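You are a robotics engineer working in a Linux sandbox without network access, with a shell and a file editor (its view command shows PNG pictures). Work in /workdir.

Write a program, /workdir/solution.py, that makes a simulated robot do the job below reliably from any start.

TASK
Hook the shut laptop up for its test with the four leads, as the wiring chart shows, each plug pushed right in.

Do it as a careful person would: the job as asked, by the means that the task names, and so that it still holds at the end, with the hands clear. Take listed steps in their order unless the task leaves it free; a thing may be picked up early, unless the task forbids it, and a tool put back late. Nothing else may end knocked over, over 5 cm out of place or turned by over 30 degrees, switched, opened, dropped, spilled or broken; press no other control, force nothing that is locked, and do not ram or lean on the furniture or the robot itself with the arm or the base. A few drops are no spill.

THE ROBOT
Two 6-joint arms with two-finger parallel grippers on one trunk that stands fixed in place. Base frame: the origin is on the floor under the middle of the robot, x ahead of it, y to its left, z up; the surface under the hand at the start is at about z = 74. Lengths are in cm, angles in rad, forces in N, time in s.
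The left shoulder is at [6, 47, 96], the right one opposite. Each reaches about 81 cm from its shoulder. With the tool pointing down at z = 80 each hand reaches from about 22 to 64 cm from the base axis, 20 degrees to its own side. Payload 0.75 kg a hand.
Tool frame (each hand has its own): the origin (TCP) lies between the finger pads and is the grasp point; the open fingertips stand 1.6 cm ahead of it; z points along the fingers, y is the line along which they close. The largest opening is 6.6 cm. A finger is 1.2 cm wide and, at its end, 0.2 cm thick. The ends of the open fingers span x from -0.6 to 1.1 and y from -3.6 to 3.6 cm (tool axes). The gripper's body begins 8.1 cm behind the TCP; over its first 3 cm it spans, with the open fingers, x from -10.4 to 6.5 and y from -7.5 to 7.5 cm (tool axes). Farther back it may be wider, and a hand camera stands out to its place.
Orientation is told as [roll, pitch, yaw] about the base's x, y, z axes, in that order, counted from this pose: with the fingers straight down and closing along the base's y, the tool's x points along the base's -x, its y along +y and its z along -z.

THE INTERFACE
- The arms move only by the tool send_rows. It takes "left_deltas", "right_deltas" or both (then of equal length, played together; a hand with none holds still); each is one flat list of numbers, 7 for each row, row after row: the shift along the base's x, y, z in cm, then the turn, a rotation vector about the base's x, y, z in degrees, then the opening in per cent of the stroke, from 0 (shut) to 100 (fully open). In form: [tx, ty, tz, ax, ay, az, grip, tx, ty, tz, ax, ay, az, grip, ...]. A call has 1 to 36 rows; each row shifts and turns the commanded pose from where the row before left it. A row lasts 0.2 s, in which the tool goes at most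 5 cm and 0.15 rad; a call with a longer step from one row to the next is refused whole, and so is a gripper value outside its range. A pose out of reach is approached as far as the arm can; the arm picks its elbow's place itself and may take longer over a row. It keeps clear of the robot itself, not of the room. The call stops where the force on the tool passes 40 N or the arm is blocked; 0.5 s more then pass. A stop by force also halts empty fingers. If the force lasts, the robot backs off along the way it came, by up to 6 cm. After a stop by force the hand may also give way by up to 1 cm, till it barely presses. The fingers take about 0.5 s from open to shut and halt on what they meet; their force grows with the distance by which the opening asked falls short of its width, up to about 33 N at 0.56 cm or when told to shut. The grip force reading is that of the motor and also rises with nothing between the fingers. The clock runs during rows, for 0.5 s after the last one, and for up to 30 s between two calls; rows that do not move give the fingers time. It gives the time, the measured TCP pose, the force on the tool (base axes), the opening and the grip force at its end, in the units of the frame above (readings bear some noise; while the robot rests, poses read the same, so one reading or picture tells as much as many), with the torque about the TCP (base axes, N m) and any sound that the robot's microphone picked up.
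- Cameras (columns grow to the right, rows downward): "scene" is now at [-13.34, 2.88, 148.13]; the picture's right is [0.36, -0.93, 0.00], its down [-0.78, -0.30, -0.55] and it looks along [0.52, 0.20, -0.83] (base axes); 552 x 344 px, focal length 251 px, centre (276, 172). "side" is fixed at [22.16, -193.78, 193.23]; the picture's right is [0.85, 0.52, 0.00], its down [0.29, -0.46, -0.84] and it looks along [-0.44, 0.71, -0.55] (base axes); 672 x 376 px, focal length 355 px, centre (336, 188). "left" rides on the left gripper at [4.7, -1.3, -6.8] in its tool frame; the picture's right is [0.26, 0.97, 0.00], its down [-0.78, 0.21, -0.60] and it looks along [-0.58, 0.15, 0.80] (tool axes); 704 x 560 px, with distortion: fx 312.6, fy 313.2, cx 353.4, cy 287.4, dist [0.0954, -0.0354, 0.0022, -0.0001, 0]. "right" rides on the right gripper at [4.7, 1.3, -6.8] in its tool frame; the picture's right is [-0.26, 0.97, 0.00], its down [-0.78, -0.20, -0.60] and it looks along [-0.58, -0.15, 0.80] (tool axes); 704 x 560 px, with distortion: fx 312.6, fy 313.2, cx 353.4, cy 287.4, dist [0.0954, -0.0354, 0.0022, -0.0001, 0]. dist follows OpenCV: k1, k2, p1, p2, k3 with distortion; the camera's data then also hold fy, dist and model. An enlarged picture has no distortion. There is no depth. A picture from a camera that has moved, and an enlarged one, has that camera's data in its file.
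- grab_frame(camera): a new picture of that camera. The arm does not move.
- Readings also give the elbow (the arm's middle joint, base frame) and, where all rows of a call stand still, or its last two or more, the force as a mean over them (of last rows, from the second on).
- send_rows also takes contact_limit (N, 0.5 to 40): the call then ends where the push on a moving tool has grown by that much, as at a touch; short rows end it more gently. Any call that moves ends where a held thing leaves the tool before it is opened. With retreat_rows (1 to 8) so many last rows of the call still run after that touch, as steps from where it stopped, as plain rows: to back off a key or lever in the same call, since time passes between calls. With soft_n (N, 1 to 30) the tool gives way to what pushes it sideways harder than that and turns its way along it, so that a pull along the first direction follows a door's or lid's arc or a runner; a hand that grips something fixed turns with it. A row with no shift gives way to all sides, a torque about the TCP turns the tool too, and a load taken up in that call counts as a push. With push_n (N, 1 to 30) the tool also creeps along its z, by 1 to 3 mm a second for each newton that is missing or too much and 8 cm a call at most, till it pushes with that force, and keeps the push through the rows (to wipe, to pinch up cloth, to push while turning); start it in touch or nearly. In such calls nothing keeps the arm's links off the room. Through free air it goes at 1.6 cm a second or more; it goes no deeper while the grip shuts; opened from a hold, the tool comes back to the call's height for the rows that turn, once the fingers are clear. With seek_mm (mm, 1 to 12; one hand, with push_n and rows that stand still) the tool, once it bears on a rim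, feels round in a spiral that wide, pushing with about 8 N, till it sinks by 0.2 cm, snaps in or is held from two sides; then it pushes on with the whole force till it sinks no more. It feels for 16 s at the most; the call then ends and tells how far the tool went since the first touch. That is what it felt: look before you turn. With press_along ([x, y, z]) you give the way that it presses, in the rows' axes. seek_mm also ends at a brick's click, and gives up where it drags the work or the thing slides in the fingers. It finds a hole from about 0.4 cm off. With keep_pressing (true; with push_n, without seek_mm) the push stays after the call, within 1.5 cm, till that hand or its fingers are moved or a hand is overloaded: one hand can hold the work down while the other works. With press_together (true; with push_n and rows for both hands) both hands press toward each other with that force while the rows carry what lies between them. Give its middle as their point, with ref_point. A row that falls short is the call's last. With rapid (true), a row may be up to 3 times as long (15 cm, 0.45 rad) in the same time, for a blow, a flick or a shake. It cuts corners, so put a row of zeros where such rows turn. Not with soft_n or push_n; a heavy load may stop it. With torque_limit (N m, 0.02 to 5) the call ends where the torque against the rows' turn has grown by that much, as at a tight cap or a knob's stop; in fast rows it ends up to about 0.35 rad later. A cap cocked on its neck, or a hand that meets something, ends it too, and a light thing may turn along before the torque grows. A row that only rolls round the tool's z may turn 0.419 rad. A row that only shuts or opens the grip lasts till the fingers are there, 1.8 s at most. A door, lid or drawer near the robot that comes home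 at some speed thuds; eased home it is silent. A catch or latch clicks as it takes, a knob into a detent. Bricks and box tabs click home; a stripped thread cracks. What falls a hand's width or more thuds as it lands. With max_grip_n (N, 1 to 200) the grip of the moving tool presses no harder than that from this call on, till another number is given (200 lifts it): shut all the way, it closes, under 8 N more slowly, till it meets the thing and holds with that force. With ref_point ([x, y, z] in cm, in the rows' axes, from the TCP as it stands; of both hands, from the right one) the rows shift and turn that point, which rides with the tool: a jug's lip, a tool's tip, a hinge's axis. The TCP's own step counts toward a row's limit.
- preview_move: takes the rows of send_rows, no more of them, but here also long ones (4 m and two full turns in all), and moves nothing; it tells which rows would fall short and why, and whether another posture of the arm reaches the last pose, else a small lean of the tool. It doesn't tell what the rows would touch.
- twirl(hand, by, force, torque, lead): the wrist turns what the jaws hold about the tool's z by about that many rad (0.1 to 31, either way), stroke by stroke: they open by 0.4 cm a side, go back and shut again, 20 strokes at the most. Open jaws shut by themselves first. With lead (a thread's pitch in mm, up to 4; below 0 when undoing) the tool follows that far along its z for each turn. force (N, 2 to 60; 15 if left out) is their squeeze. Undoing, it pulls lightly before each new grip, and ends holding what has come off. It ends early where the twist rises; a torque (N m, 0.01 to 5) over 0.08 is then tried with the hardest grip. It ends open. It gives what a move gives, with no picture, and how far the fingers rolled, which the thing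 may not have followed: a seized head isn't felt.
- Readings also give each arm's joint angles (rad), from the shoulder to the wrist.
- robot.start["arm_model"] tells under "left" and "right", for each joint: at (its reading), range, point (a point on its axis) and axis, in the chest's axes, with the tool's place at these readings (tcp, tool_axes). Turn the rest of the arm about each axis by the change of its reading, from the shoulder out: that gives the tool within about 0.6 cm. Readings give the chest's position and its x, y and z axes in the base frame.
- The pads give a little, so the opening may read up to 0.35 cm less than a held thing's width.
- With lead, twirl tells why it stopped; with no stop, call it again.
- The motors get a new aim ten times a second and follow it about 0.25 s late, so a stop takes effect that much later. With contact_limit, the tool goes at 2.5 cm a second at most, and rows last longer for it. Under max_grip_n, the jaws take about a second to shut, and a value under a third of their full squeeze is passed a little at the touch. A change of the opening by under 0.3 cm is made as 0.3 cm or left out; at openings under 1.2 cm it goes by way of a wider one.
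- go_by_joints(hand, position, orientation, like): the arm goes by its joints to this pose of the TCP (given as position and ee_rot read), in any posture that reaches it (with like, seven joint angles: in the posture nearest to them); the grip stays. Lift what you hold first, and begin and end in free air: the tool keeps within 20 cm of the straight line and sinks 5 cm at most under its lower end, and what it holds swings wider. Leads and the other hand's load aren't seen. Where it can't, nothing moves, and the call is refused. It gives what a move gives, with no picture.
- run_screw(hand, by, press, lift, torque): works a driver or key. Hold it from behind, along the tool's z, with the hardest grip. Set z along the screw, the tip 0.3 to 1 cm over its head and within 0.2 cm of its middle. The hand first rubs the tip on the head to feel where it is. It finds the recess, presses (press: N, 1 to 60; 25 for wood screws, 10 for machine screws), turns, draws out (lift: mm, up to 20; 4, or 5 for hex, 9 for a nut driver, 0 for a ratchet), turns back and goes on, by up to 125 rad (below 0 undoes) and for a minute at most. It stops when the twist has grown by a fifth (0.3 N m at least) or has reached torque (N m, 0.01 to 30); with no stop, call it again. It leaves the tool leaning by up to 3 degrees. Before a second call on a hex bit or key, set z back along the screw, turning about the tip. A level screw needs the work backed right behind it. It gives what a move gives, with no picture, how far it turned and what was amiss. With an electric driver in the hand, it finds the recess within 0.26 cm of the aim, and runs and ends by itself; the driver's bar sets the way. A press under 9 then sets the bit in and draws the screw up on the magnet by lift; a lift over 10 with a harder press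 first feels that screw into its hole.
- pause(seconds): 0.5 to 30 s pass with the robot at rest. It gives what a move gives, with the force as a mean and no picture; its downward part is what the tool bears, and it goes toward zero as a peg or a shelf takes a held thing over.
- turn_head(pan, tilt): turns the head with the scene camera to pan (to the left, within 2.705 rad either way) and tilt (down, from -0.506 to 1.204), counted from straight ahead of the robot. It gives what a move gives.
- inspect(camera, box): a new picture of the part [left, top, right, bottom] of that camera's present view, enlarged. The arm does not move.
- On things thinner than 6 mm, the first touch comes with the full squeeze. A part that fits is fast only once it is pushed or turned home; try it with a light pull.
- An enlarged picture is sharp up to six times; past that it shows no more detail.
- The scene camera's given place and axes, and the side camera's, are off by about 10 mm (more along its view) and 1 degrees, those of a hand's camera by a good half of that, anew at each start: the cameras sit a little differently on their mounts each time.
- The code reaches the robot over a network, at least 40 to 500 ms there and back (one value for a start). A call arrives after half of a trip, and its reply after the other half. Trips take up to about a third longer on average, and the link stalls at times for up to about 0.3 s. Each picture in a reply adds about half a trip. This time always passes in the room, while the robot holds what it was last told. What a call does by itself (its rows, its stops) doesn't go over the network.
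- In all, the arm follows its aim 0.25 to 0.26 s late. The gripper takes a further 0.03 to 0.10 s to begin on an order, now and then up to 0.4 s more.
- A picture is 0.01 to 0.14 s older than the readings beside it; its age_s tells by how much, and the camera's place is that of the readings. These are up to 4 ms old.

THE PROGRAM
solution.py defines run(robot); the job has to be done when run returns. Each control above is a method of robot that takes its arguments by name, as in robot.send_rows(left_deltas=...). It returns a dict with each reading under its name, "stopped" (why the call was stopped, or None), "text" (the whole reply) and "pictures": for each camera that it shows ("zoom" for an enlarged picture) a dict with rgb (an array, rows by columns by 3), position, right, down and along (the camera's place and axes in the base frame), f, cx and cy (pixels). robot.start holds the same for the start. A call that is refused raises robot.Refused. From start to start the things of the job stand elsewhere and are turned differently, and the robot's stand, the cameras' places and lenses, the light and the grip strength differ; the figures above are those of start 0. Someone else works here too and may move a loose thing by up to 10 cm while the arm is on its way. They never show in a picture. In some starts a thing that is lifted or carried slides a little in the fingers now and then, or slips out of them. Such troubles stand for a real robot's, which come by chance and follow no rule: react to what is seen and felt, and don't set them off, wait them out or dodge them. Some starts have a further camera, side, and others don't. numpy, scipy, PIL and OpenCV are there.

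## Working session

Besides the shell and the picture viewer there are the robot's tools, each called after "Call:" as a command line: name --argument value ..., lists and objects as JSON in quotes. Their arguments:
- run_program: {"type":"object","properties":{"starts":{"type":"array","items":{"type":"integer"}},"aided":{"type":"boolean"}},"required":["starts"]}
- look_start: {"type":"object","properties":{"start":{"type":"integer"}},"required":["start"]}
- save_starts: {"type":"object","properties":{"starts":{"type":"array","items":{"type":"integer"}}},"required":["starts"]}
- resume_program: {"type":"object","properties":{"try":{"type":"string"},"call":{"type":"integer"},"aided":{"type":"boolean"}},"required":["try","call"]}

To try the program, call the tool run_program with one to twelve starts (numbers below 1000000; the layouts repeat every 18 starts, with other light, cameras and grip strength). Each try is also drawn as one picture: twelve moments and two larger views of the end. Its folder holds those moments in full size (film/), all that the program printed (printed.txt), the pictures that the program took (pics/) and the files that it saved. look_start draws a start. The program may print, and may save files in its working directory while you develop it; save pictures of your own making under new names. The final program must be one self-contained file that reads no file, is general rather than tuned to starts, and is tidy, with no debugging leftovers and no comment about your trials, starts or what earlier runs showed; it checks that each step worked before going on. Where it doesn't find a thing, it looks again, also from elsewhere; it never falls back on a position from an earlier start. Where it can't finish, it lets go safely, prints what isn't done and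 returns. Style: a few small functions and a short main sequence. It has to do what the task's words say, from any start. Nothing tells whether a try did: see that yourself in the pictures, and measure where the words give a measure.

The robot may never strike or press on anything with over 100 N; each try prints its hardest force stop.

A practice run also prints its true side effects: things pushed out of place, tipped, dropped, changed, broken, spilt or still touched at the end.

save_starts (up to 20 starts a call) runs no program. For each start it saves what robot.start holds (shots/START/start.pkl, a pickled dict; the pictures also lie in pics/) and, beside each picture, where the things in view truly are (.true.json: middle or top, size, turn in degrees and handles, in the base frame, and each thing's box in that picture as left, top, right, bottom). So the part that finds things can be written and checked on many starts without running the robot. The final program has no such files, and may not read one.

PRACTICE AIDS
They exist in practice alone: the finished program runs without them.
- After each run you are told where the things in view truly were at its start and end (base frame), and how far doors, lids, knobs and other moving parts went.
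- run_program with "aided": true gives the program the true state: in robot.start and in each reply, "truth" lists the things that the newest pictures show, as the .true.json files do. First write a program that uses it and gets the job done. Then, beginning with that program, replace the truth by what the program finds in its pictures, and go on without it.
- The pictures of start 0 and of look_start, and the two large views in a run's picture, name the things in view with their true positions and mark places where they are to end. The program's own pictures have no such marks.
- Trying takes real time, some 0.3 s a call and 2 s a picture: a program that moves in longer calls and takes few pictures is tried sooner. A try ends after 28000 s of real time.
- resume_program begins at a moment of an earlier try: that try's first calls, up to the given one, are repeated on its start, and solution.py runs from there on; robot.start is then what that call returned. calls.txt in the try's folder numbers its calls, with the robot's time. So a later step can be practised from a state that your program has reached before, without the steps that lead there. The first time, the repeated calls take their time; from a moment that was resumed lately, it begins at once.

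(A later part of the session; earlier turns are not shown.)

View /workdir/v/a.png

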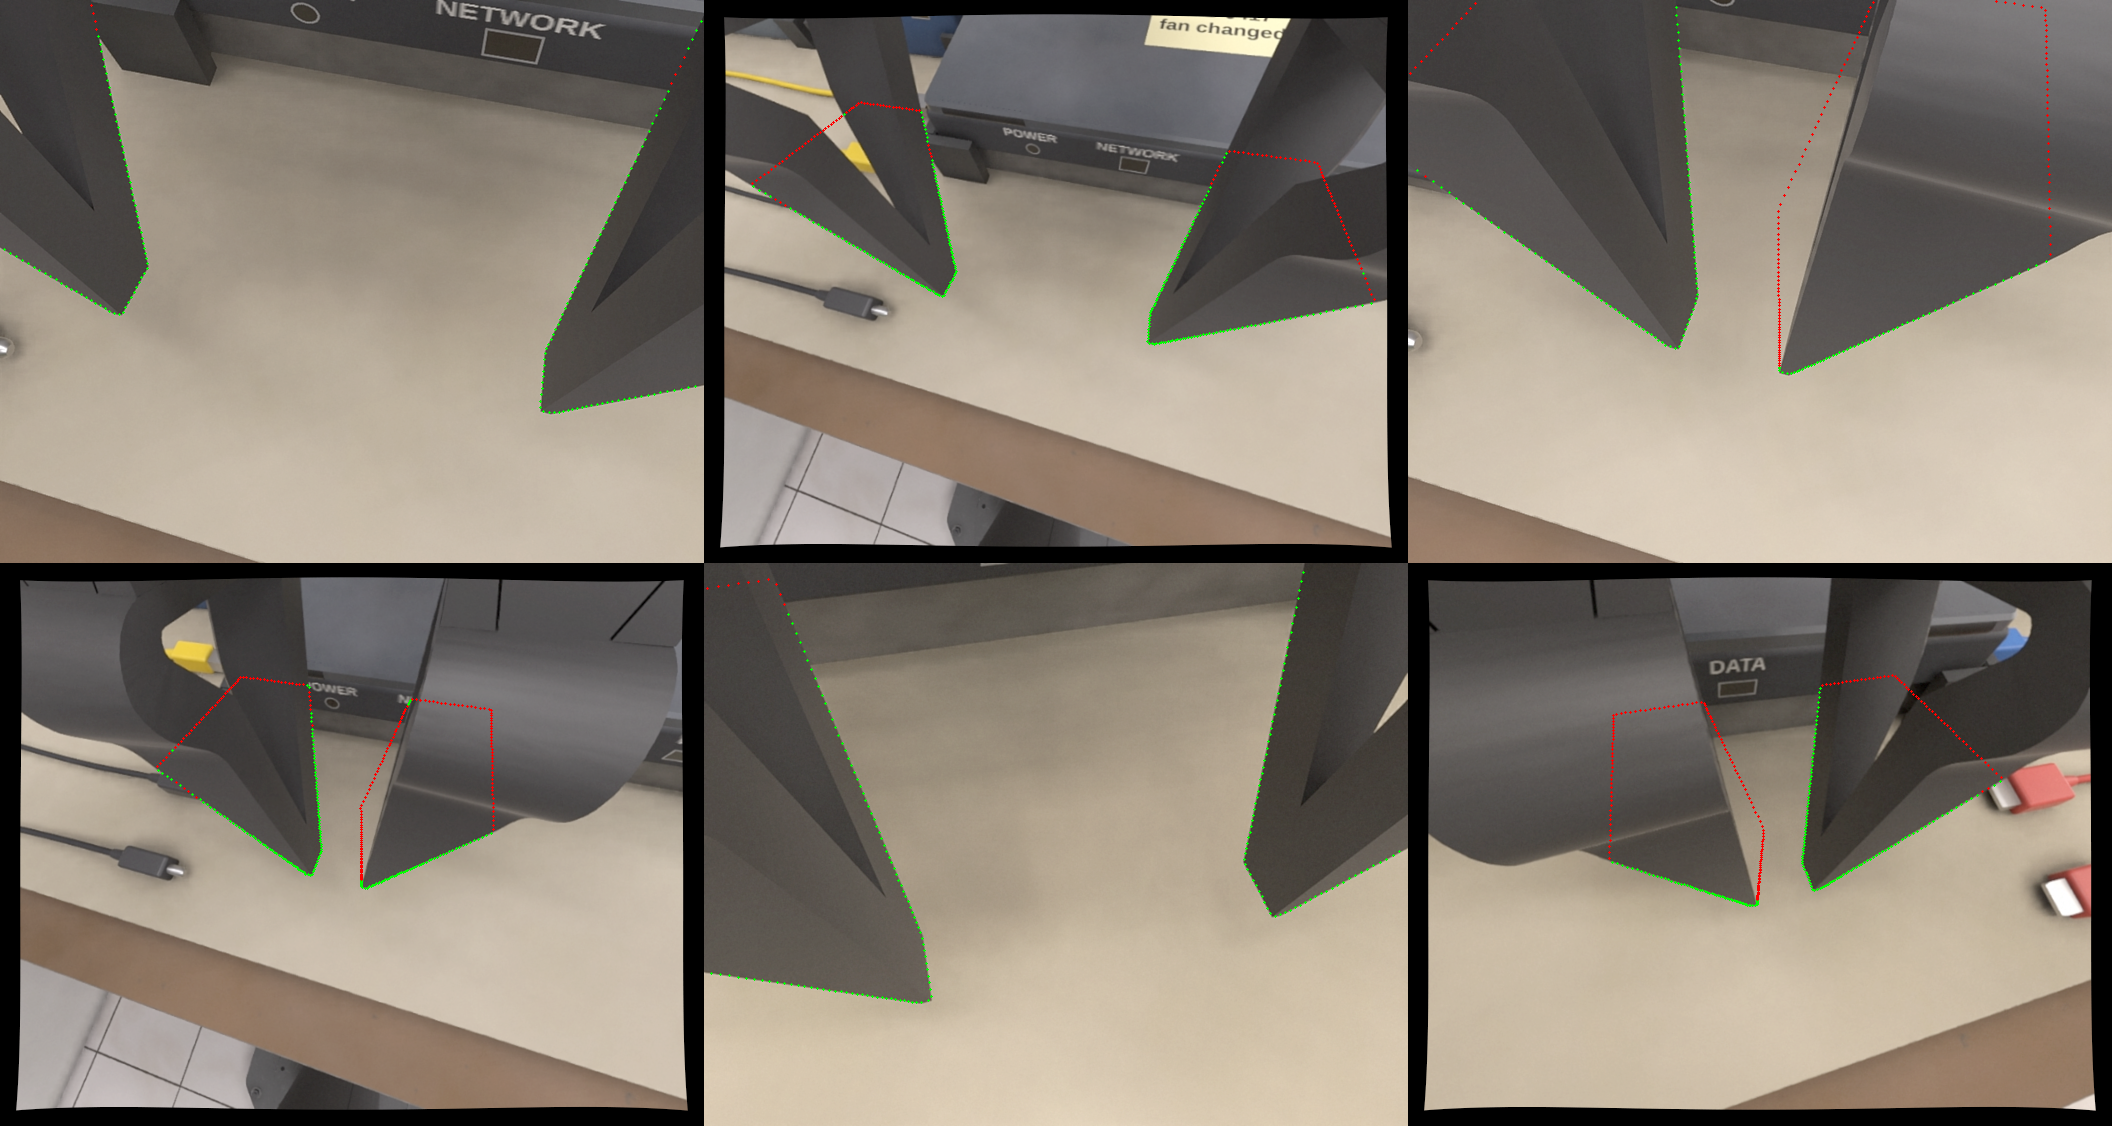

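```bash
cd /workdir && ls -la && cat src/01_geom.py && cat src/02_fit.py
```

```text
total 76
drwxr-xr-x  8 agent agent 4096 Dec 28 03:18 .
drwxr-xr-x 22 root  root  4096 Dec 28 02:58 ..
-rw-r--r--  1 agent agent  384 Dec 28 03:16 dev.py
-rw-r--r--  1 agent agent  829 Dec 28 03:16 fingfit.py
-rw-r--r--  1 agent agent 1701 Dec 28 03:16 fingfit2.py
-rw-r--r--  1 agent agent 1073 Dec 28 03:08 kin.py
-rw-r--r--  1 agent agent 1712 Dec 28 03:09 lib0.py
-rw-r--r--  1 agent agent 2974 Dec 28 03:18 modeldev.py
-rw-r--r--  1 agent agent  721 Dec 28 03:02 mont.py
-rw-r--r--  1 agent agent 2572 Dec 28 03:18 parfit.py
drwxr-xr-x  2 agent agent 4096 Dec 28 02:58 pics
drwxr-xr-x 18 agent agent 4096 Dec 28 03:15 runs
drwxr-xr-x 20 agent agent 4096 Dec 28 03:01 shots
-rw-r--r--  1 agent agent 2495 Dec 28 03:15 solution.py
drwxr-xr-x  2 agent agent 4096 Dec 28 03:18 src
drwxr-xr-x  3 agent agent 4096 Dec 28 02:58 start0
-rw-r--r--  1 agent agent  424 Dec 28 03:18 t1.py
-rw-r--r--  1 agent agent 1162 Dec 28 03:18 t2.py
drwxr-xr-x  2 agent agent 4096 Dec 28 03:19 v
import itertools

import cv2
import numpy as np
from scipy.spatial import ConvexHull
from scipy.spatial.transform import Rotation

X, Y, Z = np.eye(3)
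DEG = np.pi / 180


# ---------------------------------------------------------------- poses (4 x 4, cm)

def frame(position=(0, 0, 0), rotation=np.eye(3)):
    pose = np.eye(4)
    pose[:3, :3], pose[:3, 3] = rotation, position
    return pose


def turn(vector):
    return Rotation.from_rotvec(vector).as_matrix()


def apply(pose, points):
    return np.asarray(points) @ pose[:3, :3].T + pose[:3, 3]


def gap(goal, pose):
    """Shift and rotation vector that lead from pose to goal."""
    spin = Rotation.from_matrix(goal[:3, :3] @ pose[:3, :3].T).as_rotvec()
    return np.r_[goal[:3, 3] - pose[:3, 3], spin]


def moved(pose, step):
    return frame(pose[:3, 3] + step[:3], turn(step[3:]) @ pose[:3, :3])


inv, norm = np.linalg.inv, np.linalg.norm


def unit(vectors):
    return vectors / np.maximum(norm(vectors, axis=-1, keepdims=True), 1e-9)


# ---------------------------------------------------------------- convex solids and their outlines

def tone(rgb):
    return np.log(np.asarray(rgb, np.float32) + 20)


class Solid:
    """A convex body of one colour, with sample points along its edges."""

    def __init__(self, corners, colour, weight=1.0, spacing=0.25, tag=None):
        hull = ConvexHull(corners)
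        self.colour, self.weight, self.tag = tone(colour), weight, tag
        self.middle = hull.points.mean(0)
        self.planes = np.unique(hull.equations.round(6), axis=0)
        rows = []
        for face, side in itertools.product(range(len(hull.simplices)), range(3)):
            other = hull.neighbors[face, side]
            left, right = hull.equations[[face, other], :3]
            if other < face or left @ right > 0.99999:
                continue
            a, b = hull.points[np.delete(hull.simplices[face], side)]
            count = int(norm(b - a) / spacing) + 1
            for share in (np.arange(count) + 0.5) / count:
                rows.append(np.r_[a + share * (b - a), unit(b - a), left, right, norm(b - a) / count])
        self.samples = np.array(rows)

    def outline(self, eye):
        """Points, outward directions and lengths of the outline as seen from eye."""
        point, along, left, right, length = np.split(self.samples, [3, 6, 9, 12], axis=1)
        ray = point - eye
        rim = (ray * left).sum(1) * (ray * right).sum(1) < 0
        out = unit(np.cross(along[rim], ray[rim]))
        out *= np.sign((out * (point[rim] - self.middle)).sum(1))[:, None]
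        return point[rim], out, length[rim, 0]

    def reach(self, eye, rays):
        """How far each ray runs till it meets the solid; inf where it misses."""
        slope = rays @ self.planes[:, :3].T
        with np.errstate(divide="ignore", invalid="ignore"):
            way = -(self.planes[:, :3] @ eye + self.planes[:, 3]) / slope
        enter = np.where(slope < 0, way, 0).max(1)
        leave = np.where(slope > 0, way, np.inf).min(1)
        return np.where(enter < leave, np.maximum(enter, 0), np.inf)


def box(xs, ys, zs, radius=0.0):
    """Corner points of a box, its edges rounded by radius."""
    low, high = np.sort([xs, ys, zs], axis=1).T
    signs = np.array(list(itertools.product((-1, 1), repeat=3)))
    core = (low + high) / 2 + signs * ((high - low) / 2 - radius)
    if not radius:
        return core
    fan = unit(np.array([v for v in itertools.product(range(3), repeat=3) if max(v) == 2], float))
    return (core[:, None] + signs[:, None] * fan * radius).reshape(-1, 3)


def section(x, width, height, y=0.0, z=0.0):
    """A rectangle across the x axis; a circle of that width where height is None."""
    if height is None:
        angles = np.arange(20) * np.pi / 10
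        return np.array([(x, y + width / 2 * np.cos(a), z + width / 2 * np.sin(a)) for a in angles])
    return np.array([(x, y + a * width / 2, z + b * height / 2) for a in (-1, 1) for b in (-1, 1)])


# ---------------------------------------------------------------- fitting solids to a picture

class View:
    """A picture without distortion. pose is the camera's pose as the robot tells it."""

    def __init__(self, picture):
        self.rgb, self.f = picture["rgb"], picture["f"]
        self.centre = np.array([picture["cx"], picture["cy"]]) - 0.5
        axes = np.array([picture["right"], picture["down"], picture["along"]]).T
        self.pose = frame(picture["position"], Rotation.from_matrix(axes).as_matrix())
        self.size = np.array(self.rgb.shape[1::-1])
        self.tones = cv2.GaussianBlur(tone(self.rgb), (0, 0), 0.8)

    def pixels(self, points):
        return self.centre + self.f * points[..., :2] / np.maximum(points[..., 2:], 0.3)

    def rays(self, pixels):
        flat = (np.asarray(pixels, float) - self.centre) / self.f
        return np.concatenate([flat, np.ones_like(flat[..., :1])], -1)

    def shows(self, points, border=2):
        pixels = self.pixels(points)
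        return (points[..., 2] > 0.5) & ((pixels > border) & (pixels < self.size - border)).all(-1)


def visible_edges(view, pose, solids, others=()):
    """The outline points of solids (at pose, in the camera's frame) that should stand out.

    others are (pose, solids) pairs that hide them or lie behind them. Each row holds the point,
    its outward direction, the expected change of tone outward, and a weight."""
    eye = inv(pose)[:3, 3]
    rows = []
    for solid in solids:
        if solid.weight:
            point, out, length = solid.outline(eye)
            rows.append(np.c_[point, out, np.tile(solid.colour, (len(point), 1)), length * solid.weight])
    rows = np.vstack(rows)
    rows = rows[view.shows(apply(pose, rows[:, :3]))]
    rays = apply(pose, rows[:, :3] + 0.02 * rows[:, 3:6])
    nearest, behind = np.full(len(rows), np.inf), np.full((len(rows), 3), np.nan)
    for place, group in [(pose, solids), *others]:
        local = unit(rays) @ place[:3, :3]
        for solid in group:
            way = solid.reach(inv(place)[:3, 3], local)
            behind[way < nearest] = solid.colour
            nearest = np.minimum(nearest, way)
    rows[:, 6:9] = behind - rows[:, 6:9]
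    return rows[(nearest > norm(rays, axis=1) - 0.15) & (norm(rows[:, 6:9], axis=1) > 0.5)]


def find_steps(view, pose, edges, span):
    """For each edge point: its normal in the picture, the offset to the best step in tone
    within span pixels, and how clear that step is (0 to 1)."""
    points = apply(pose, edges[:, :3])
    pixels = view.pixels(points)
    normal = unit(view.pixels(points + 0.01 * edges[:, 3:6] @ pose[:3, :3].T) - pixels)
    offsets = np.arange(-int(span) - 3, int(span) + 4)
    profile = 0
    for aside in (-1.5, 0, 1.5):
        grid = (pixels + aside * normal[:, ::-1] * (1, -1))[:, None] + offsets[:, None] * normal[:, None]
        tones = cv2.remap(view.tones, grid.astype(np.float32), None, cv2.INTER_LINEAR, None, cv2.BORDER_REPLICATE)
        profile = profile + (tones * unit(edges[:, None, 6:9])).sum(2) / 3
    rise = profile[:, 2:] - profile[:, :-2]
    before, here, after = rise[:, :-2], rise[:, 1:-1], rise[:, 2:]
    clear = np.where((here >= before) & (here > after), np.tanh(np.clip(here - 0.04, 0, None) / 0.25), 0)
    where = offsets[2:-2] + 0.5 * (before - after) / np.minimum(before - 2 * here + after, -1e-6)
    best = np.arange(len(edges)), (clear * np.exp(-(offsets[2:-2] / span) ** 2)).argmax(1)
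    return normal, np.clip(where[best], -span - 2, span + 2), clear[best]


def shifted(pose, step, pivot):
    """pose after a small step of its own frame about pivot."""
    rotation = turn(step[3:])
    return pose @ frame(step[:3] + pivot - rotation @ pivot, rotation)


def edge_equations(view, pose, edges, span, pivot):
    """Rows and right side (cm) that tie a step about pivot to the edges found, with weights."""
    normal, offset, clear = find_steps(view, pose, edges, span)
    points = apply(pose, edges[:, :3])
    pull = np.c_[normal, -(normal * points[:, :2]).sum(1) / points[:, 2]] @ pose[:3, :3]
    scale = points[:, 2] / view.f
    rows = np.c_[pull, np.cross(edges[:, :3] - pivot, pull)]
    return rows, offset * scale, scale, clear * edges[:, 9] / (0.02 ** 2 + (0.7 * scale) ** 2)


def refine(view, guess, edges, spread, pivot, spans, step=np.zeros(6)):
    """The step from guess that lays edges on the picture; spread is how far guess may be off."""
    for span in spans:
        rows, want, scale, weight = edge_equations(view, shifted(guess, step, pivot), edges, span, pivot)
        change = np.zeros(6)
        for width in (1.0, 0.6, 0.4):
            miss = (want - rows @ change) / (scale * max(width * span, 1.0))
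            trust = weight / (1 + miss ** 2) ** 2 / max(1, span / 3) ** 2
            change = np.linalg.solve(rows.T * trust @ rows + np.diag(spread ** -2.0),
                                     rows.T * trust @ want - step / spread ** 2)
        step = step + change
    return step


def agreement(view, pose, edges):
    """The share of edges that the picture shows where pose puts them."""
    if len(edges) < 10:
        return 0.0
    _, offset, clear = find_steps(view, pose, edges, 3)
    weight = edges[:, 9] / apply(pose, edges[:, :3])[:, 2]
    return float(weight @ ((abs(offset) < 2) * np.minimum(1, 3 * clear)) / weight.sum())


def rough_steps(view, guess, edges, spread, pivot, blur, count=6000, keep=6):
    """The most promising of many random steps, judged on a blurred picture."""
    random = np.random.default_rng(0)
    soft = cv2.GaussianBlur(view.tones, (0, 0), blur)
    slopes = np.stack(np.gradient(soft, axis=(1, 0)), -2) * blur
    weight = edges[:, 9] / apply(guess, edges[:, :3])[:, 2]
    edges = edges[random.choice(len(edges), 250, p=weight / weight.sum())]
    wanted = find_steps(view, guess, edges, 1)[0][:, :, None] * unit(edges[:, None, 6:9])
    steps = random.normal(size=(count, 6)) * spread
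    arms = edges[:, :3] - pivot
    points = apply(guess, pivot + steps[:, None, :3] + arms @ turn(steps[:, 3:]).transpose(0, 2, 1))
    u, v = np.clip(view.pixels(points), 0, view.size - 1).astype(int).transpose(2, 0, 1)
    merit = np.tanh(np.einsum("nkij,kij->nk", slopes[v, u], wanted) / 0.25) * view.shows(points)
    return steps[np.argsort(-merit.sum(1))[:keep]]


def fit(view, guess, solids, spread, pivot=np.zeros(3), others=lambda pose: (), search=0):
    """The pose of solids in the camera's frame, and how well the picture agrees with it.

    With search (a blur in pixels) the guess need only be rough."""
    spread = np.asarray(spread, float)
    edges = visible_edges(view, guess, solids, others(guess))
    if len(edges) < 10:
        return guess, 0.0
    starts = [np.zeros(6)]
    if search:
        starts += list(rough_steps(view, guess, edges, spread, pivot, search))
    tries = [refine(view, guess, edges, spread, pivot, (14, 10, 7, 5, 3), step) for step in starts]
    step = max(tries, key=lambda step: agreement(view, shifted(guess, step, pivot), edges))
    pose = shifted(guess, step, pivot)
    edges = visible_edges(view, pose, solids, others(pose))
    if len(edges) < 10:
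        return guess, 0.0
    pose = shifted(guess, refine(view, guess, edges, spread, pivot, (5, 3, 2, 2), step), pivot)
    return pose, agreement(view, pose, edges)
```

```bash
cd /workdir && cat modeldev.py parfit.py t2.py lib0.py kin.py dev.py mont.py; cat solution.py | tail -80
```

```text
exec(open('/workdir/src/01_geom.py').read()); exec(open('/workdir/src/02_fit.py').read())
from dev import *
PAR=dict(bw=2.0,bt=.5,bh=1.8,bg=.1,bs=2.0, lw=3.0,lt=.6,lh=3.3,lg=.1,ls=3.0, sx=.3, face=5.8, lface=-3.5, ry=.3, rl=.3,
 pz=3.6,lz=3.3, pw=2.4, sw=3.6, dw=2.5, mw=2.8, l1=8.25,l2=2.75, 
 pd=.6, nw=1.25,nh=.85, uw=1.25,uh=.5, vw=1.45,vh=.55, dh=6.0, mh=5.8, base=4.6, pz2=3.6,pz3=3.6,pz4=3.6,
 nx0=0.,nx1=4.,ny0=-4.,ny1=2.5, yp=36.5,ym=-36.5)
def scene(P):
    S=[Solid(box((-150,150),(-150,150),(-2,-.8)),(105,75,55),0,50),Solid(box((-17,17),(-44,44),(-.8,0)),(175,162,135),.3,.5)]
    def brackets(x0,x1,yc,w,bw,bt,bh,bg,bs):
        for sy in(-1,1):
            e=yc+sy*(w/2+bg)
            for xe,sx in((x0-bg,-1),(x1+bg,1)):
                S.append(Solid(box((xe,xe+sx*bt),(e+sy*bt,e+sy*(bt-bw)),(0,bh)),(35,35,36),1 if sx<0 else .2))
                S.append(Solid(box((xe+sx*bt,xe+sx*(bt-bs)),(e,e+sy*bt),(0,bh)),(35,35,36),1 if sx<0 else .2))
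    def port(x,y,z,w,h):
        S.append(Solid(np.vstack([section(x-d,w+.1,h and h+.1,y,z) for d in(0,.004)]),(170,170,170),0))
        S.append(Solid(np.vstack([section(x-d,w,h,y,z) for d in(0,.008)]),(35,32,30),3,.1,'port'))
    f=P['face'];lf=P['lface']
    for yc,w,h,col,ports,sz,pz in((P['yp'],11.2,6.6,(95,108,120),(P['pw'],-P['pw']),(P['pd'],None),P['pz']),(22.6,12.4,5.8,(35,65,120),(P['sw'],0,-P['sw']),(P['nw'],P['nh']),P['pz2']),
        (-22.6,11.2,P['dh'],(200,200,200),(P['dw'],-P['dw']),(P['uw'],P['uh']),P['pz3']),(P['ym'],12.6,P['mh'],(45,45,50),(P['mw'],-P['mw']),(P['vw'],P['vh']),P['pz4'])):
        S.append(Solid(box((f,f+10),(yc-w/2,yc+w/2),(0,h),P['ry']),col,.3))
        brackets(f,f+10,yc,w,P['bw'],P['bt'],P['bh'],P['bg'],P['bs'])
        for y in ports: port(f,yc+y,pz,*sz)
    S.append(Solid(box((lf,lf+19),(-14,14),(2.4,5.4),P['rl']),(55,58,66),.3))
    S.append(Solid(box((lf+P['sx'],lf+19-P['sx']),(-14+P['sx'],14-P['sx']),(0,2.4)),(60,57,55),1))
    brackets(lf,lf+19,0,28,P['lw'],P['lt'],P['lh'],P['lg'],P['ls'])
    for y,sz in((P['l1'],(P['pd'],None)),(P['l2'],(P['nw'],P['nh'])),(-P['l2'],(P['uw'],P['uh'])),(-P['l1'],(P['vw'],P['vh']))): port(lf,y,P['lz'],*sz)
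    S.append(Solid(box((P['nx0'],P['nx1']),(P['ny0'],P['ny1']),(5.3,5.41)),(245,238,175),.5))
    return S
def undist(p):
    if p.get('dist') is not None:
        K=np.array([[p['f'],0,p['cx']-.5],[0,p['fy'],p['cy']-.5],[0,0,1]]);K2=K.copy();K2[1,1]=p['f']
        p=dict(p,rgb=cv2.undistort(p['rgb'],K,p['dist'],None,K2))
    return p
def draw(view,pose,edges,sc=1,flip=False,gam=.7,im=None):
    if im is None: im=cv2.resize((255*(view.rgb[:,:,::-1]/255.)**gam).astype(np.uint8),None,fx=sc,fy=sc,interpolation=cv2.INTER_CUBIC)
    if len(edges):
      _,off,cl=find_steps(view,pose,edges,3)
      for (u,v),o,c in zip((view.pixels(apply(pose,edges[:,:3]))+.5)*sc,off,cl):
        cv2.circle(im,(int(u),int(v)),1,(0,255,0) if abs(o)<2 and c>.15 else (0,0,255),-1)
    return im[::-1,::-1].copy() if flip else im
from modeldev import *
import modeldev
from scipy.spatial import cKDTree
_init=Solid.__init__
def _i(self,corners,*a,**k):
    self.corners=np.array(corners,float)
    if not FAST[0]: _init(self,corners,*a,**k)
FAST=[False];Solid.__init__=_i
def index(S):
    rows=[];off=0
    for s in S:
        if s.weight:
            C=s.corners
            for r in s.samples:
                d=C-r[:3];t=d@r[3:6];perp=norm(d-t[:,None]*r[3:6],axis=1)<1e-6
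                a=np.where(perp&(t<0))[0];b=np.where(perp&(t>0))[0]
                a=a[t[a].argmax()];b=b[t[b].argmin()]
                rows.append(np.r_[r[:3],off+a,off+b,-t[a]/(t[b]-t[a])])
        off+=len(s.corners)
    rows=np.array(rows);return cKDTree(rows[:,:3]),rows[:,3].astype(int),rows[:,4].astype(int),rows[:,5]
def dverts(make,P,keys):
    FAST[0]=True
    V0=np.vstack([s.corners for s in make(P)])
    D=np.array([(np.vstack([s.corners for s in make({**P,k:P[k]+1e-3})])-V0)/1e-3 for k in keys])
    FAST[0]=False
    return D
def eqs(view,pose,edges,span,pivot,idx,D):
    rows,want,scale,w=edge_equations(view,pose,edges,span,pivot)
    k=idx[0].query(edges[:,:3])[1];sh=idx[3][k][None,:,None]
    dp=D[:,idx[1][k]]*(1-sh)+D[:,idx[2][k]]*sh
    return rows,np.einsum('pnc,nc->np',dp,rows[:,:3]),want,scale,w
def joint(E,npose,sig,span):
    # E: list of (pose index, A, B, want, scale, w, prior step, spread)
    n=len(sig);x=np.zeros(n+6*npose)
    for width in(1,.6,.4,.3):
        H=np.diag(np.r_[np.array(sig)**-2.,np.zeros(6*npose)]);g=np.zeros(len(x));done=set()
        for i,A,B,want,scale,w,st,sp in E:
            ii=np.r_[np.arange(n),n+6*i+np.arange(6)];J=np.c_[B,A]
            m=(want-J@x[ii])/(scale*max(width*span,1));t=w/(1+m**2)**2
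            H[np.ix_(ii,ii)]+=J.T*t@J;g[ii]+=J.T*t@want
            if i not in done:
                done.add(i);jj=ii[n:];H[jj,jj]+=np.array(sp)**-2.;g[jj]-=st/np.array(sp)**2
        x=np.linalg.solve(H+1e-9*np.eye(len(x)),g)
    return x[:n],x[n:].reshape(-1,6),np.sqrt(np.diag(np.linalg.inv(H+1e-9*np.eye(len(x))))[:n])
FP=dict(ax=.68,az=1.7,bx=-.25,bz=1.62,t=.12,hx=2.8,hyi=.2,hyo=1.6,fx=-1.,fyi=.2)
def fingers(P,w):
    pts=np.array([(P['ax'],0,P['az']),(P['ax'],P['t'],P['az']),(P['bx'],0,P['bz']),(P['bx'],P['t'],P['bz']),(P['hx'],P['hyi'],-3),(P['hx'],P['hyo'],-3),(P['fx'],P['fyi'],-3),(P['fx'],P['hyo'],-3)])
    return [Solid((pts+(0,w/2,0))*(1,s,1),(45,44,44),1,.1) for s in(1,-1)]
def mkview(d):
    return View(dict(rgb=d['im'],f=d['f'],cx=d['c'][0],cy=d['c'][1],right=d['R'][:,0],down=d['R'][:,1],along=d['R'][:,2],position=np.zeros(3)))
from parfit import *
V=[d for d in pickle.load(open('v/fing.pkl','rb')) if d['w']>1]
for d in V: d['v']=mkview(d)
mount={'left':frame((5.11,-1.62,-7.02),V[0]['v'].pose[:3,:3]),'right':frame((4.29,1.76,-6.58),V[-1]['v'].pose[:3,:3])}
T={h:inv(m) for h,m in mount.items()}
wall=[Solid(box((-100,100),(-100,100),(20,21)),(175,162,135),0,100)]
P=dict(FP);keys=[k for k in P if k not in('az','ax')]
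for span in(30,30,20,12,8,5,3,3,2):
    E=[]
    for d in V:
        S=fingers(P,d['w']);e=visible_edges(d['v'],T[d['h']],S+wall);e=e[e[:,2]>-2]
        E.append((int(d['h']=='right'),*eqs(d['v'],T[d['h']],e,span,np.zeros(3),index(S),dverts(lambda p:fingers(p,d['w']),P,keys)),np.zeros(6),[.3,.3,.3,.004,.004,.004]))
    dp,ds,sd=joint(E,2,[.3]*len(keys),span)
    for k,x in zip(keys,dp):P[k]+=x
    for i,h in enumerate(T):T[h]=shifted(T[h],ds[i],np.zeros(3))
print({k:round(float(v),3) for k,v in P.items()},sd)
for h in T: print(inv(T[h])[:3,3],gap(inv(T[h]),mount[h])[3:]/DEG)
pickle.dump((P,T),open('v/fp.pkl','wb'))
mont([draw(d['v'],T[d['h']],visible_edges(d['v'],T[d['h']],fingers(P,d['w'])+wall),1,True) for d in [V[i] for i in(0,1,6,7,10,15)]],3,'v/a.png')
import numpy as np, pickle, time
from scipy.spatial.transform import Rotation as Rot
R0=np.diag([-1.,1,-1])
def ori(r,p,y): return Rot.from_euler('xyz',[r,p,y],degrees=True).as_matrix()@R0
def pose(s,h): return np.array(s[h+'_position'],float), Rot.from_euler('xyz',s[h+'_ee_rot']).as_matrix()@R0
class B:
    def __init__(s,robot):
        s.r=robot; s.last=robot.start; s.cmd={h:pose(s.last,h) for h in('left','right')}; s.g={'left':100,'right':100}; s.log=[]
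    def go(s,h,p,R=None,g=None,v=3,w=.1,still=2,**k):
        p0,Ra=s.cmd[h]; R=Ra if R is None else R; g=s.g[h] if g is None else g; s.g[h]=g
        d=np.array(p)-p0; rv=Rot.from_matrix(R@Ra.T).as_rotvec()
        n=int(max(np.linalg.norm(d)/v,np.linalg.norm(rv)/w))+1
        rows=(list(d/n)+list(np.degrees(rv)/n)+[g])*n+[0,0,0,0,0,0,g]*still
        r=s.r.send_rows(**{h+'_deltas':[float(x) for x in rows]},**k)
        s.cmd[h]=(np.array(p,float),R); s.last=r
        pm,Rm=pose(r,h)
        print('GO',h,np.round(p,2),'err',np.round(pm-p,2),np.round(np.degrees(Rot.from_matrix(Rm@R.T).as_rotvec()),2),'F',r[h+'_ft_force'],'w',r[h+'_grip_width'],r['stopped'],r['time_s'],[l for l in r['text'].split('\n') if 'sound' in l])
        s.log.append((h,np.array(p),R,{k:v for k,v in r.items() if k!='pictures'}))
        return r
    def save(s): pickle.dump(s.log,open('log.pkl','wb'))
def proj(c,P):
    d=np.array(P)-c['position']; return np.array([c['cx']+c['f']*d@c['right']/(d@c['along']), c['cy']+c['f']*d@c['down']/(d@c['along'])])
def zoomat(robot,cam,c,P,k):
    H,W=c['rgb'].shape[:2]; u,v=proj(c,P); w=W/k/2; h=H/k/2
    u=np.clip(u,w,W-w);v=np.clip(v,h,H-h)
    return robot.inspect(camera=cam,box=[int(u-w),int(v-h),int(u+w),int(v+h)])
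import numpy as np
from scipy.spatial.transform import Rotation as Rot
R0=np.diag([-1.,1,-1])
J6=[0,1,3,4,5,6]
class Kin:
    def __init__(s,start,h):
        m=start['arm_model'][h]; c=np.array([0,0,96.])
        s.q0=np.array(m['at'])[J6]; s.pt=np.array(m['point'])[J6]+c; s.ax=np.array(m['axis'])[J6]; s.ax/=np.linalg.norm(s.ax,axis=1)[:,None]
        s.p=np.array(m['tcp'])+c; s.R=Rot.from_matrix(np.array(m['tool_axes']).T).as_matrix()
    def fk(s,q):
        R=np.eye(3);t=np.zeros(3);A=[];P=[]
        for j in range(6):
            A.append(R@s.ax[j]);P.append(R@s.pt[j]+t)
            Q=Rot.from_rotvec(s.ax[j]*(q[j]-s.q0[j])).as_matrix()
            t=t+R@(s.pt[j]-Q@s.pt[j]);R=R@Q
        p=R@s.p+t;A=np.array(A);P=np.array(P)
        return p,R@s.R,np.vstack([np.cross(A,p-P).T,A.T])
    def ik(s,p,R,q):
        q=np.array(q,float)
        for i in range(30):
            a,b,J=s.fk(q);e=np.r_[p-a,Rot.from_matrix(R@b.T).as_rotvec()]
            q+=np.clip(np.linalg.lstsq(J,e,rcond=None)[0],-.2,.2)
            if np.abs(e).max()<1e-7:break
        return q
import json,glob,cv2,pickle,numpy as np
from mont import mont
np.set_printoptions(precision=2,suppress=True,linewidth=180)
def loadpic(f):
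    f=f.replace('.png','').replace('.json','')
    p=json.load(open(f+'.json'))
    for k in('position','right','down','along','dist'):
        if k in p: p[k]=np.array(p[k],float)
    p['rgb']=cv2.imread(f+'.png')[:,:,::-1].copy()
    return p
import sys,cv2,numpy as np
def mont(ims,cols,out):
    h=max(i.shape[0] for i in ims); w=max(i.shape[1] for i in ims)
    rows=(len(ims)+cols-1)//cols
    M=np.zeros((rows*h,cols*w,3),np.uint8)
    for k,i in enumerate(ims):
        if i.ndim==2: i=cv2.cvtColor(i,cv2.COLOR_GRAY2BGR)
        M[k//cols*h:k//cols*h+i.shape[0],k%cols*w:k%cols*w+i.shape[1]]=i
    cv2.imwrite(out,M)
if __name__=='__main__':
    out=sys.argv[1]; cols=int(sys.argv[2]); sc=float(sys.argv[3])
    ims=[]
    for f in sys.argv[4:]:
        i=cv2.imread(f); i=cv2.resize(i,None,fx=sc,fy=sc,interpolation=cv2.INTER_AREA if sc<1 else cv2.INTER_CUBIC)
        cv2.putText(i,f[-28:],(3,12),0,0.4,(0,255,255),1); ims.append(i)
    mont(ims,cols,out)
import numpy as np, pickle, time
from scipy.spatial.transform import Rotation as Rot
R0=np.diag([-1.,1,-1])
def ori(r,p,y): return Rot.from_euler('xyz',[r,p,y],degrees=True).as_matrix()@R0
def pose(s,h): return np.array(s[h+'_position'],float), Rot.from_euler('xyz',s[h+'_ee_rot']).as_matrix()@R0
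class B:
    def __init__(s,robot):
        s.r=robot; s.last=robot.start; s.cmd={h:pose(s.last,h) for h in('left','right')}; s.g={'left':100,'right':100}; s.log=[]
    def go(s,h,p,R=None,g=None,v=3,w=.1,still=2,**k):
        p0,Ra=s.cmd[h]; R=Ra if R is None else R; g=s.g[h] if g is None else g; s.g[h]=g
        d=np.array(p)-p0; rv=Rot.from_matrix(R@Ra.T).as_rotvec()
        n=int(max(np.linalg.norm(d)/v,np.linalg.norm(rv)/w))+1
        rows=(list(d/n)+list(np.degrees(rv)/n)+[g])*n+[0,0,0,0,0,0,g]*still
        r=s.r.send_rows(**{h+'_deltas':[float(x) for x in rows]},**k)
        s.cmd[h]=(np.array(p,float),R); s.last=r
        pm,Rm=pose(r,h)
        print('GO',h,np.round(p,2),'err',np.round(pm-p,2),np.round(np.degrees(Rot.from_matrix(Rm@R.T).as_rotvec()),2),'F',r[h+'_ft_force'],'w',r[h+'_grip_width'],r['stopped'],r['time_s'],[l for l in r['text'].split('\n') if 'sound' in l])
        s.log.append((h,np.array(p),R,{k:v for k,v in r.items() if k!='pictures'}))
        return r
    def save(s): pickle.dump(s.log,open('log.pkl','wb'))
def proj(c,P):
    d=np.array(P)-c['position']; return np.array([c['cx']+c['f']*d@c['right']/(d@c['along']), c['cy']+c['f']*d@c['down']/(d@c['along'])])
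def zoomat(robot,cam,c,P,k):
    H,W=c['rgb'].shape[:2]; u,v=proj(c,P); w=W/k/2; h=H/k/2
    u=np.clip(u,w,W-w);v=np.clip(v,h,H-h)
    return robot.inspect(camera=cam,box=[int(u-w),int(v-h),int(u+w),int(v+h)])
def run(robot):
    b=B(robot); s=robot.start
    x,y=45.8,-5.0
    b.go('right',[24,-58,104],ori(0,0,0),v=4.9,still=0)
    for h,sg in(('left',1),('right',-1)):
        if h=='right': b.go('left',[24,58,104],ori(0,0,0),v=4.9,still=0)
        b.go(h,[x-10,y+sg*2,88],ori(0,20,0))
        for g in (100,75,50,25,10,0):
            b.go(h,[x-10,y+sg*2,80],ori(0,20,0),g=g,still=4)
            robot.grab_frame(camera=h)
            robot.inspect(camera=h,box=[176,140,528,420])
        b.go(h,[x-10,y+sg*2,92],ori(0,0,0),g=100)
    b.go('right',[38,-8,92],ori(0,0,0),g=25)
    b.go('left',[38,12,92],ori(0,-50,-90))
    robot.inspect(camera='left',box=[176,200,528,480])
    b.go('right',[38,-8,92],ori(0,0,90),g=25)
    robot.inspect(camera='left',box=[176,200,528,480])
    b.save()
```

View /workdir/start0/pics/000_scene.png

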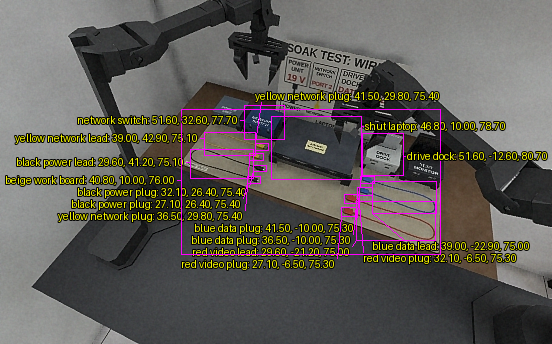

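```bash
cd /workdir && sed -i 's/FP=dict(ax=.68,az=1.7,bx=-.25,bz=1.62,t=.12,hx=2.8,hyi=.2,hyo=1.6,fx=-1.,fyi=.2)/FP=dict(ax=.68,az=1.7,bx=-.31,bz=1.69,t=.18,hx=2.0,hyi=.45,hyo=2.0,fx=-1.96,fyi=.45)/' parfit.py && python3 t2.py; ls runs/005_start11 runs/005_start11/pics | head -30; ls runs/006_start11/pics; nproc
```

```text
{'ax': 0.68, 'az': 1.7, 'bx': -0.31, 'bz': 1.683, 't': 0.175, 'hx': 1.616, 'hyi': 0.495, 'hyo': 2.268, 'fx': -1.969, 'fyi': 0.459} [0.02 0.05 0.03 0.04 0.3  0.07 0.05 0.01]
[ 5.09 -1.63 -6.95] [-0.22 -0.06  0.4 ]
[ 4.29  1.72 -6.59] [-0.09  0.01 -0.35]
runs/005_start11:
calls.txt
film
film.png
log.pkl
pics
printed.txt
solution.py

runs/005_start11/pics:
000_left.json
000_left.png
000_right.json
000_right.png
000_scene.json
000_scene.png
000_side.json
000_side.png
004_left.json
004_left.png
006_left.json
006_left.png
007_zoom.json
007_zoom.png
009_left.json
009_left.png
010_zoom.json
010_zoom.png
013_left.json
013_left.png
000_left.json
000_left.png
000_right.json
000_right.png
000_scene.json
000_scene.png
000_side.json
000_side.png
005_left.json
005_left.png
006_zoom.json
006_zoom.png
008_left.json
008_left.png
009_zoom.json
009_zoom.png
011_left.json
011_left.png
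012_zoom.json
012_zoom.png
015_left.json
015_left.png
016_zoom.json
016_zoom.png
018_left.json
018_left.png
019_zoom.json
019_zoom.png
021_left.json
021_left.png
022_zoom.json
022_zoom.png
029_right.json
029_right.png
030_zoom.json
030_zoom.png
032_right.json
032_right.png
033_zoom.json
033_zoom.png
036_right.json
036_right.png
037_zoom.json
037_zoom.png
039_right.json
039_right.png
040_zoom.json
040_zoom.png
042_right.json
042_right.png
043_zoom.json
043_zoom.png
046_right.json
046_right.png
047_zoom.json
047_zoom.png
052_zoom.json
052_zoom.png
054_zoom.json
054_zoom.png
2
```

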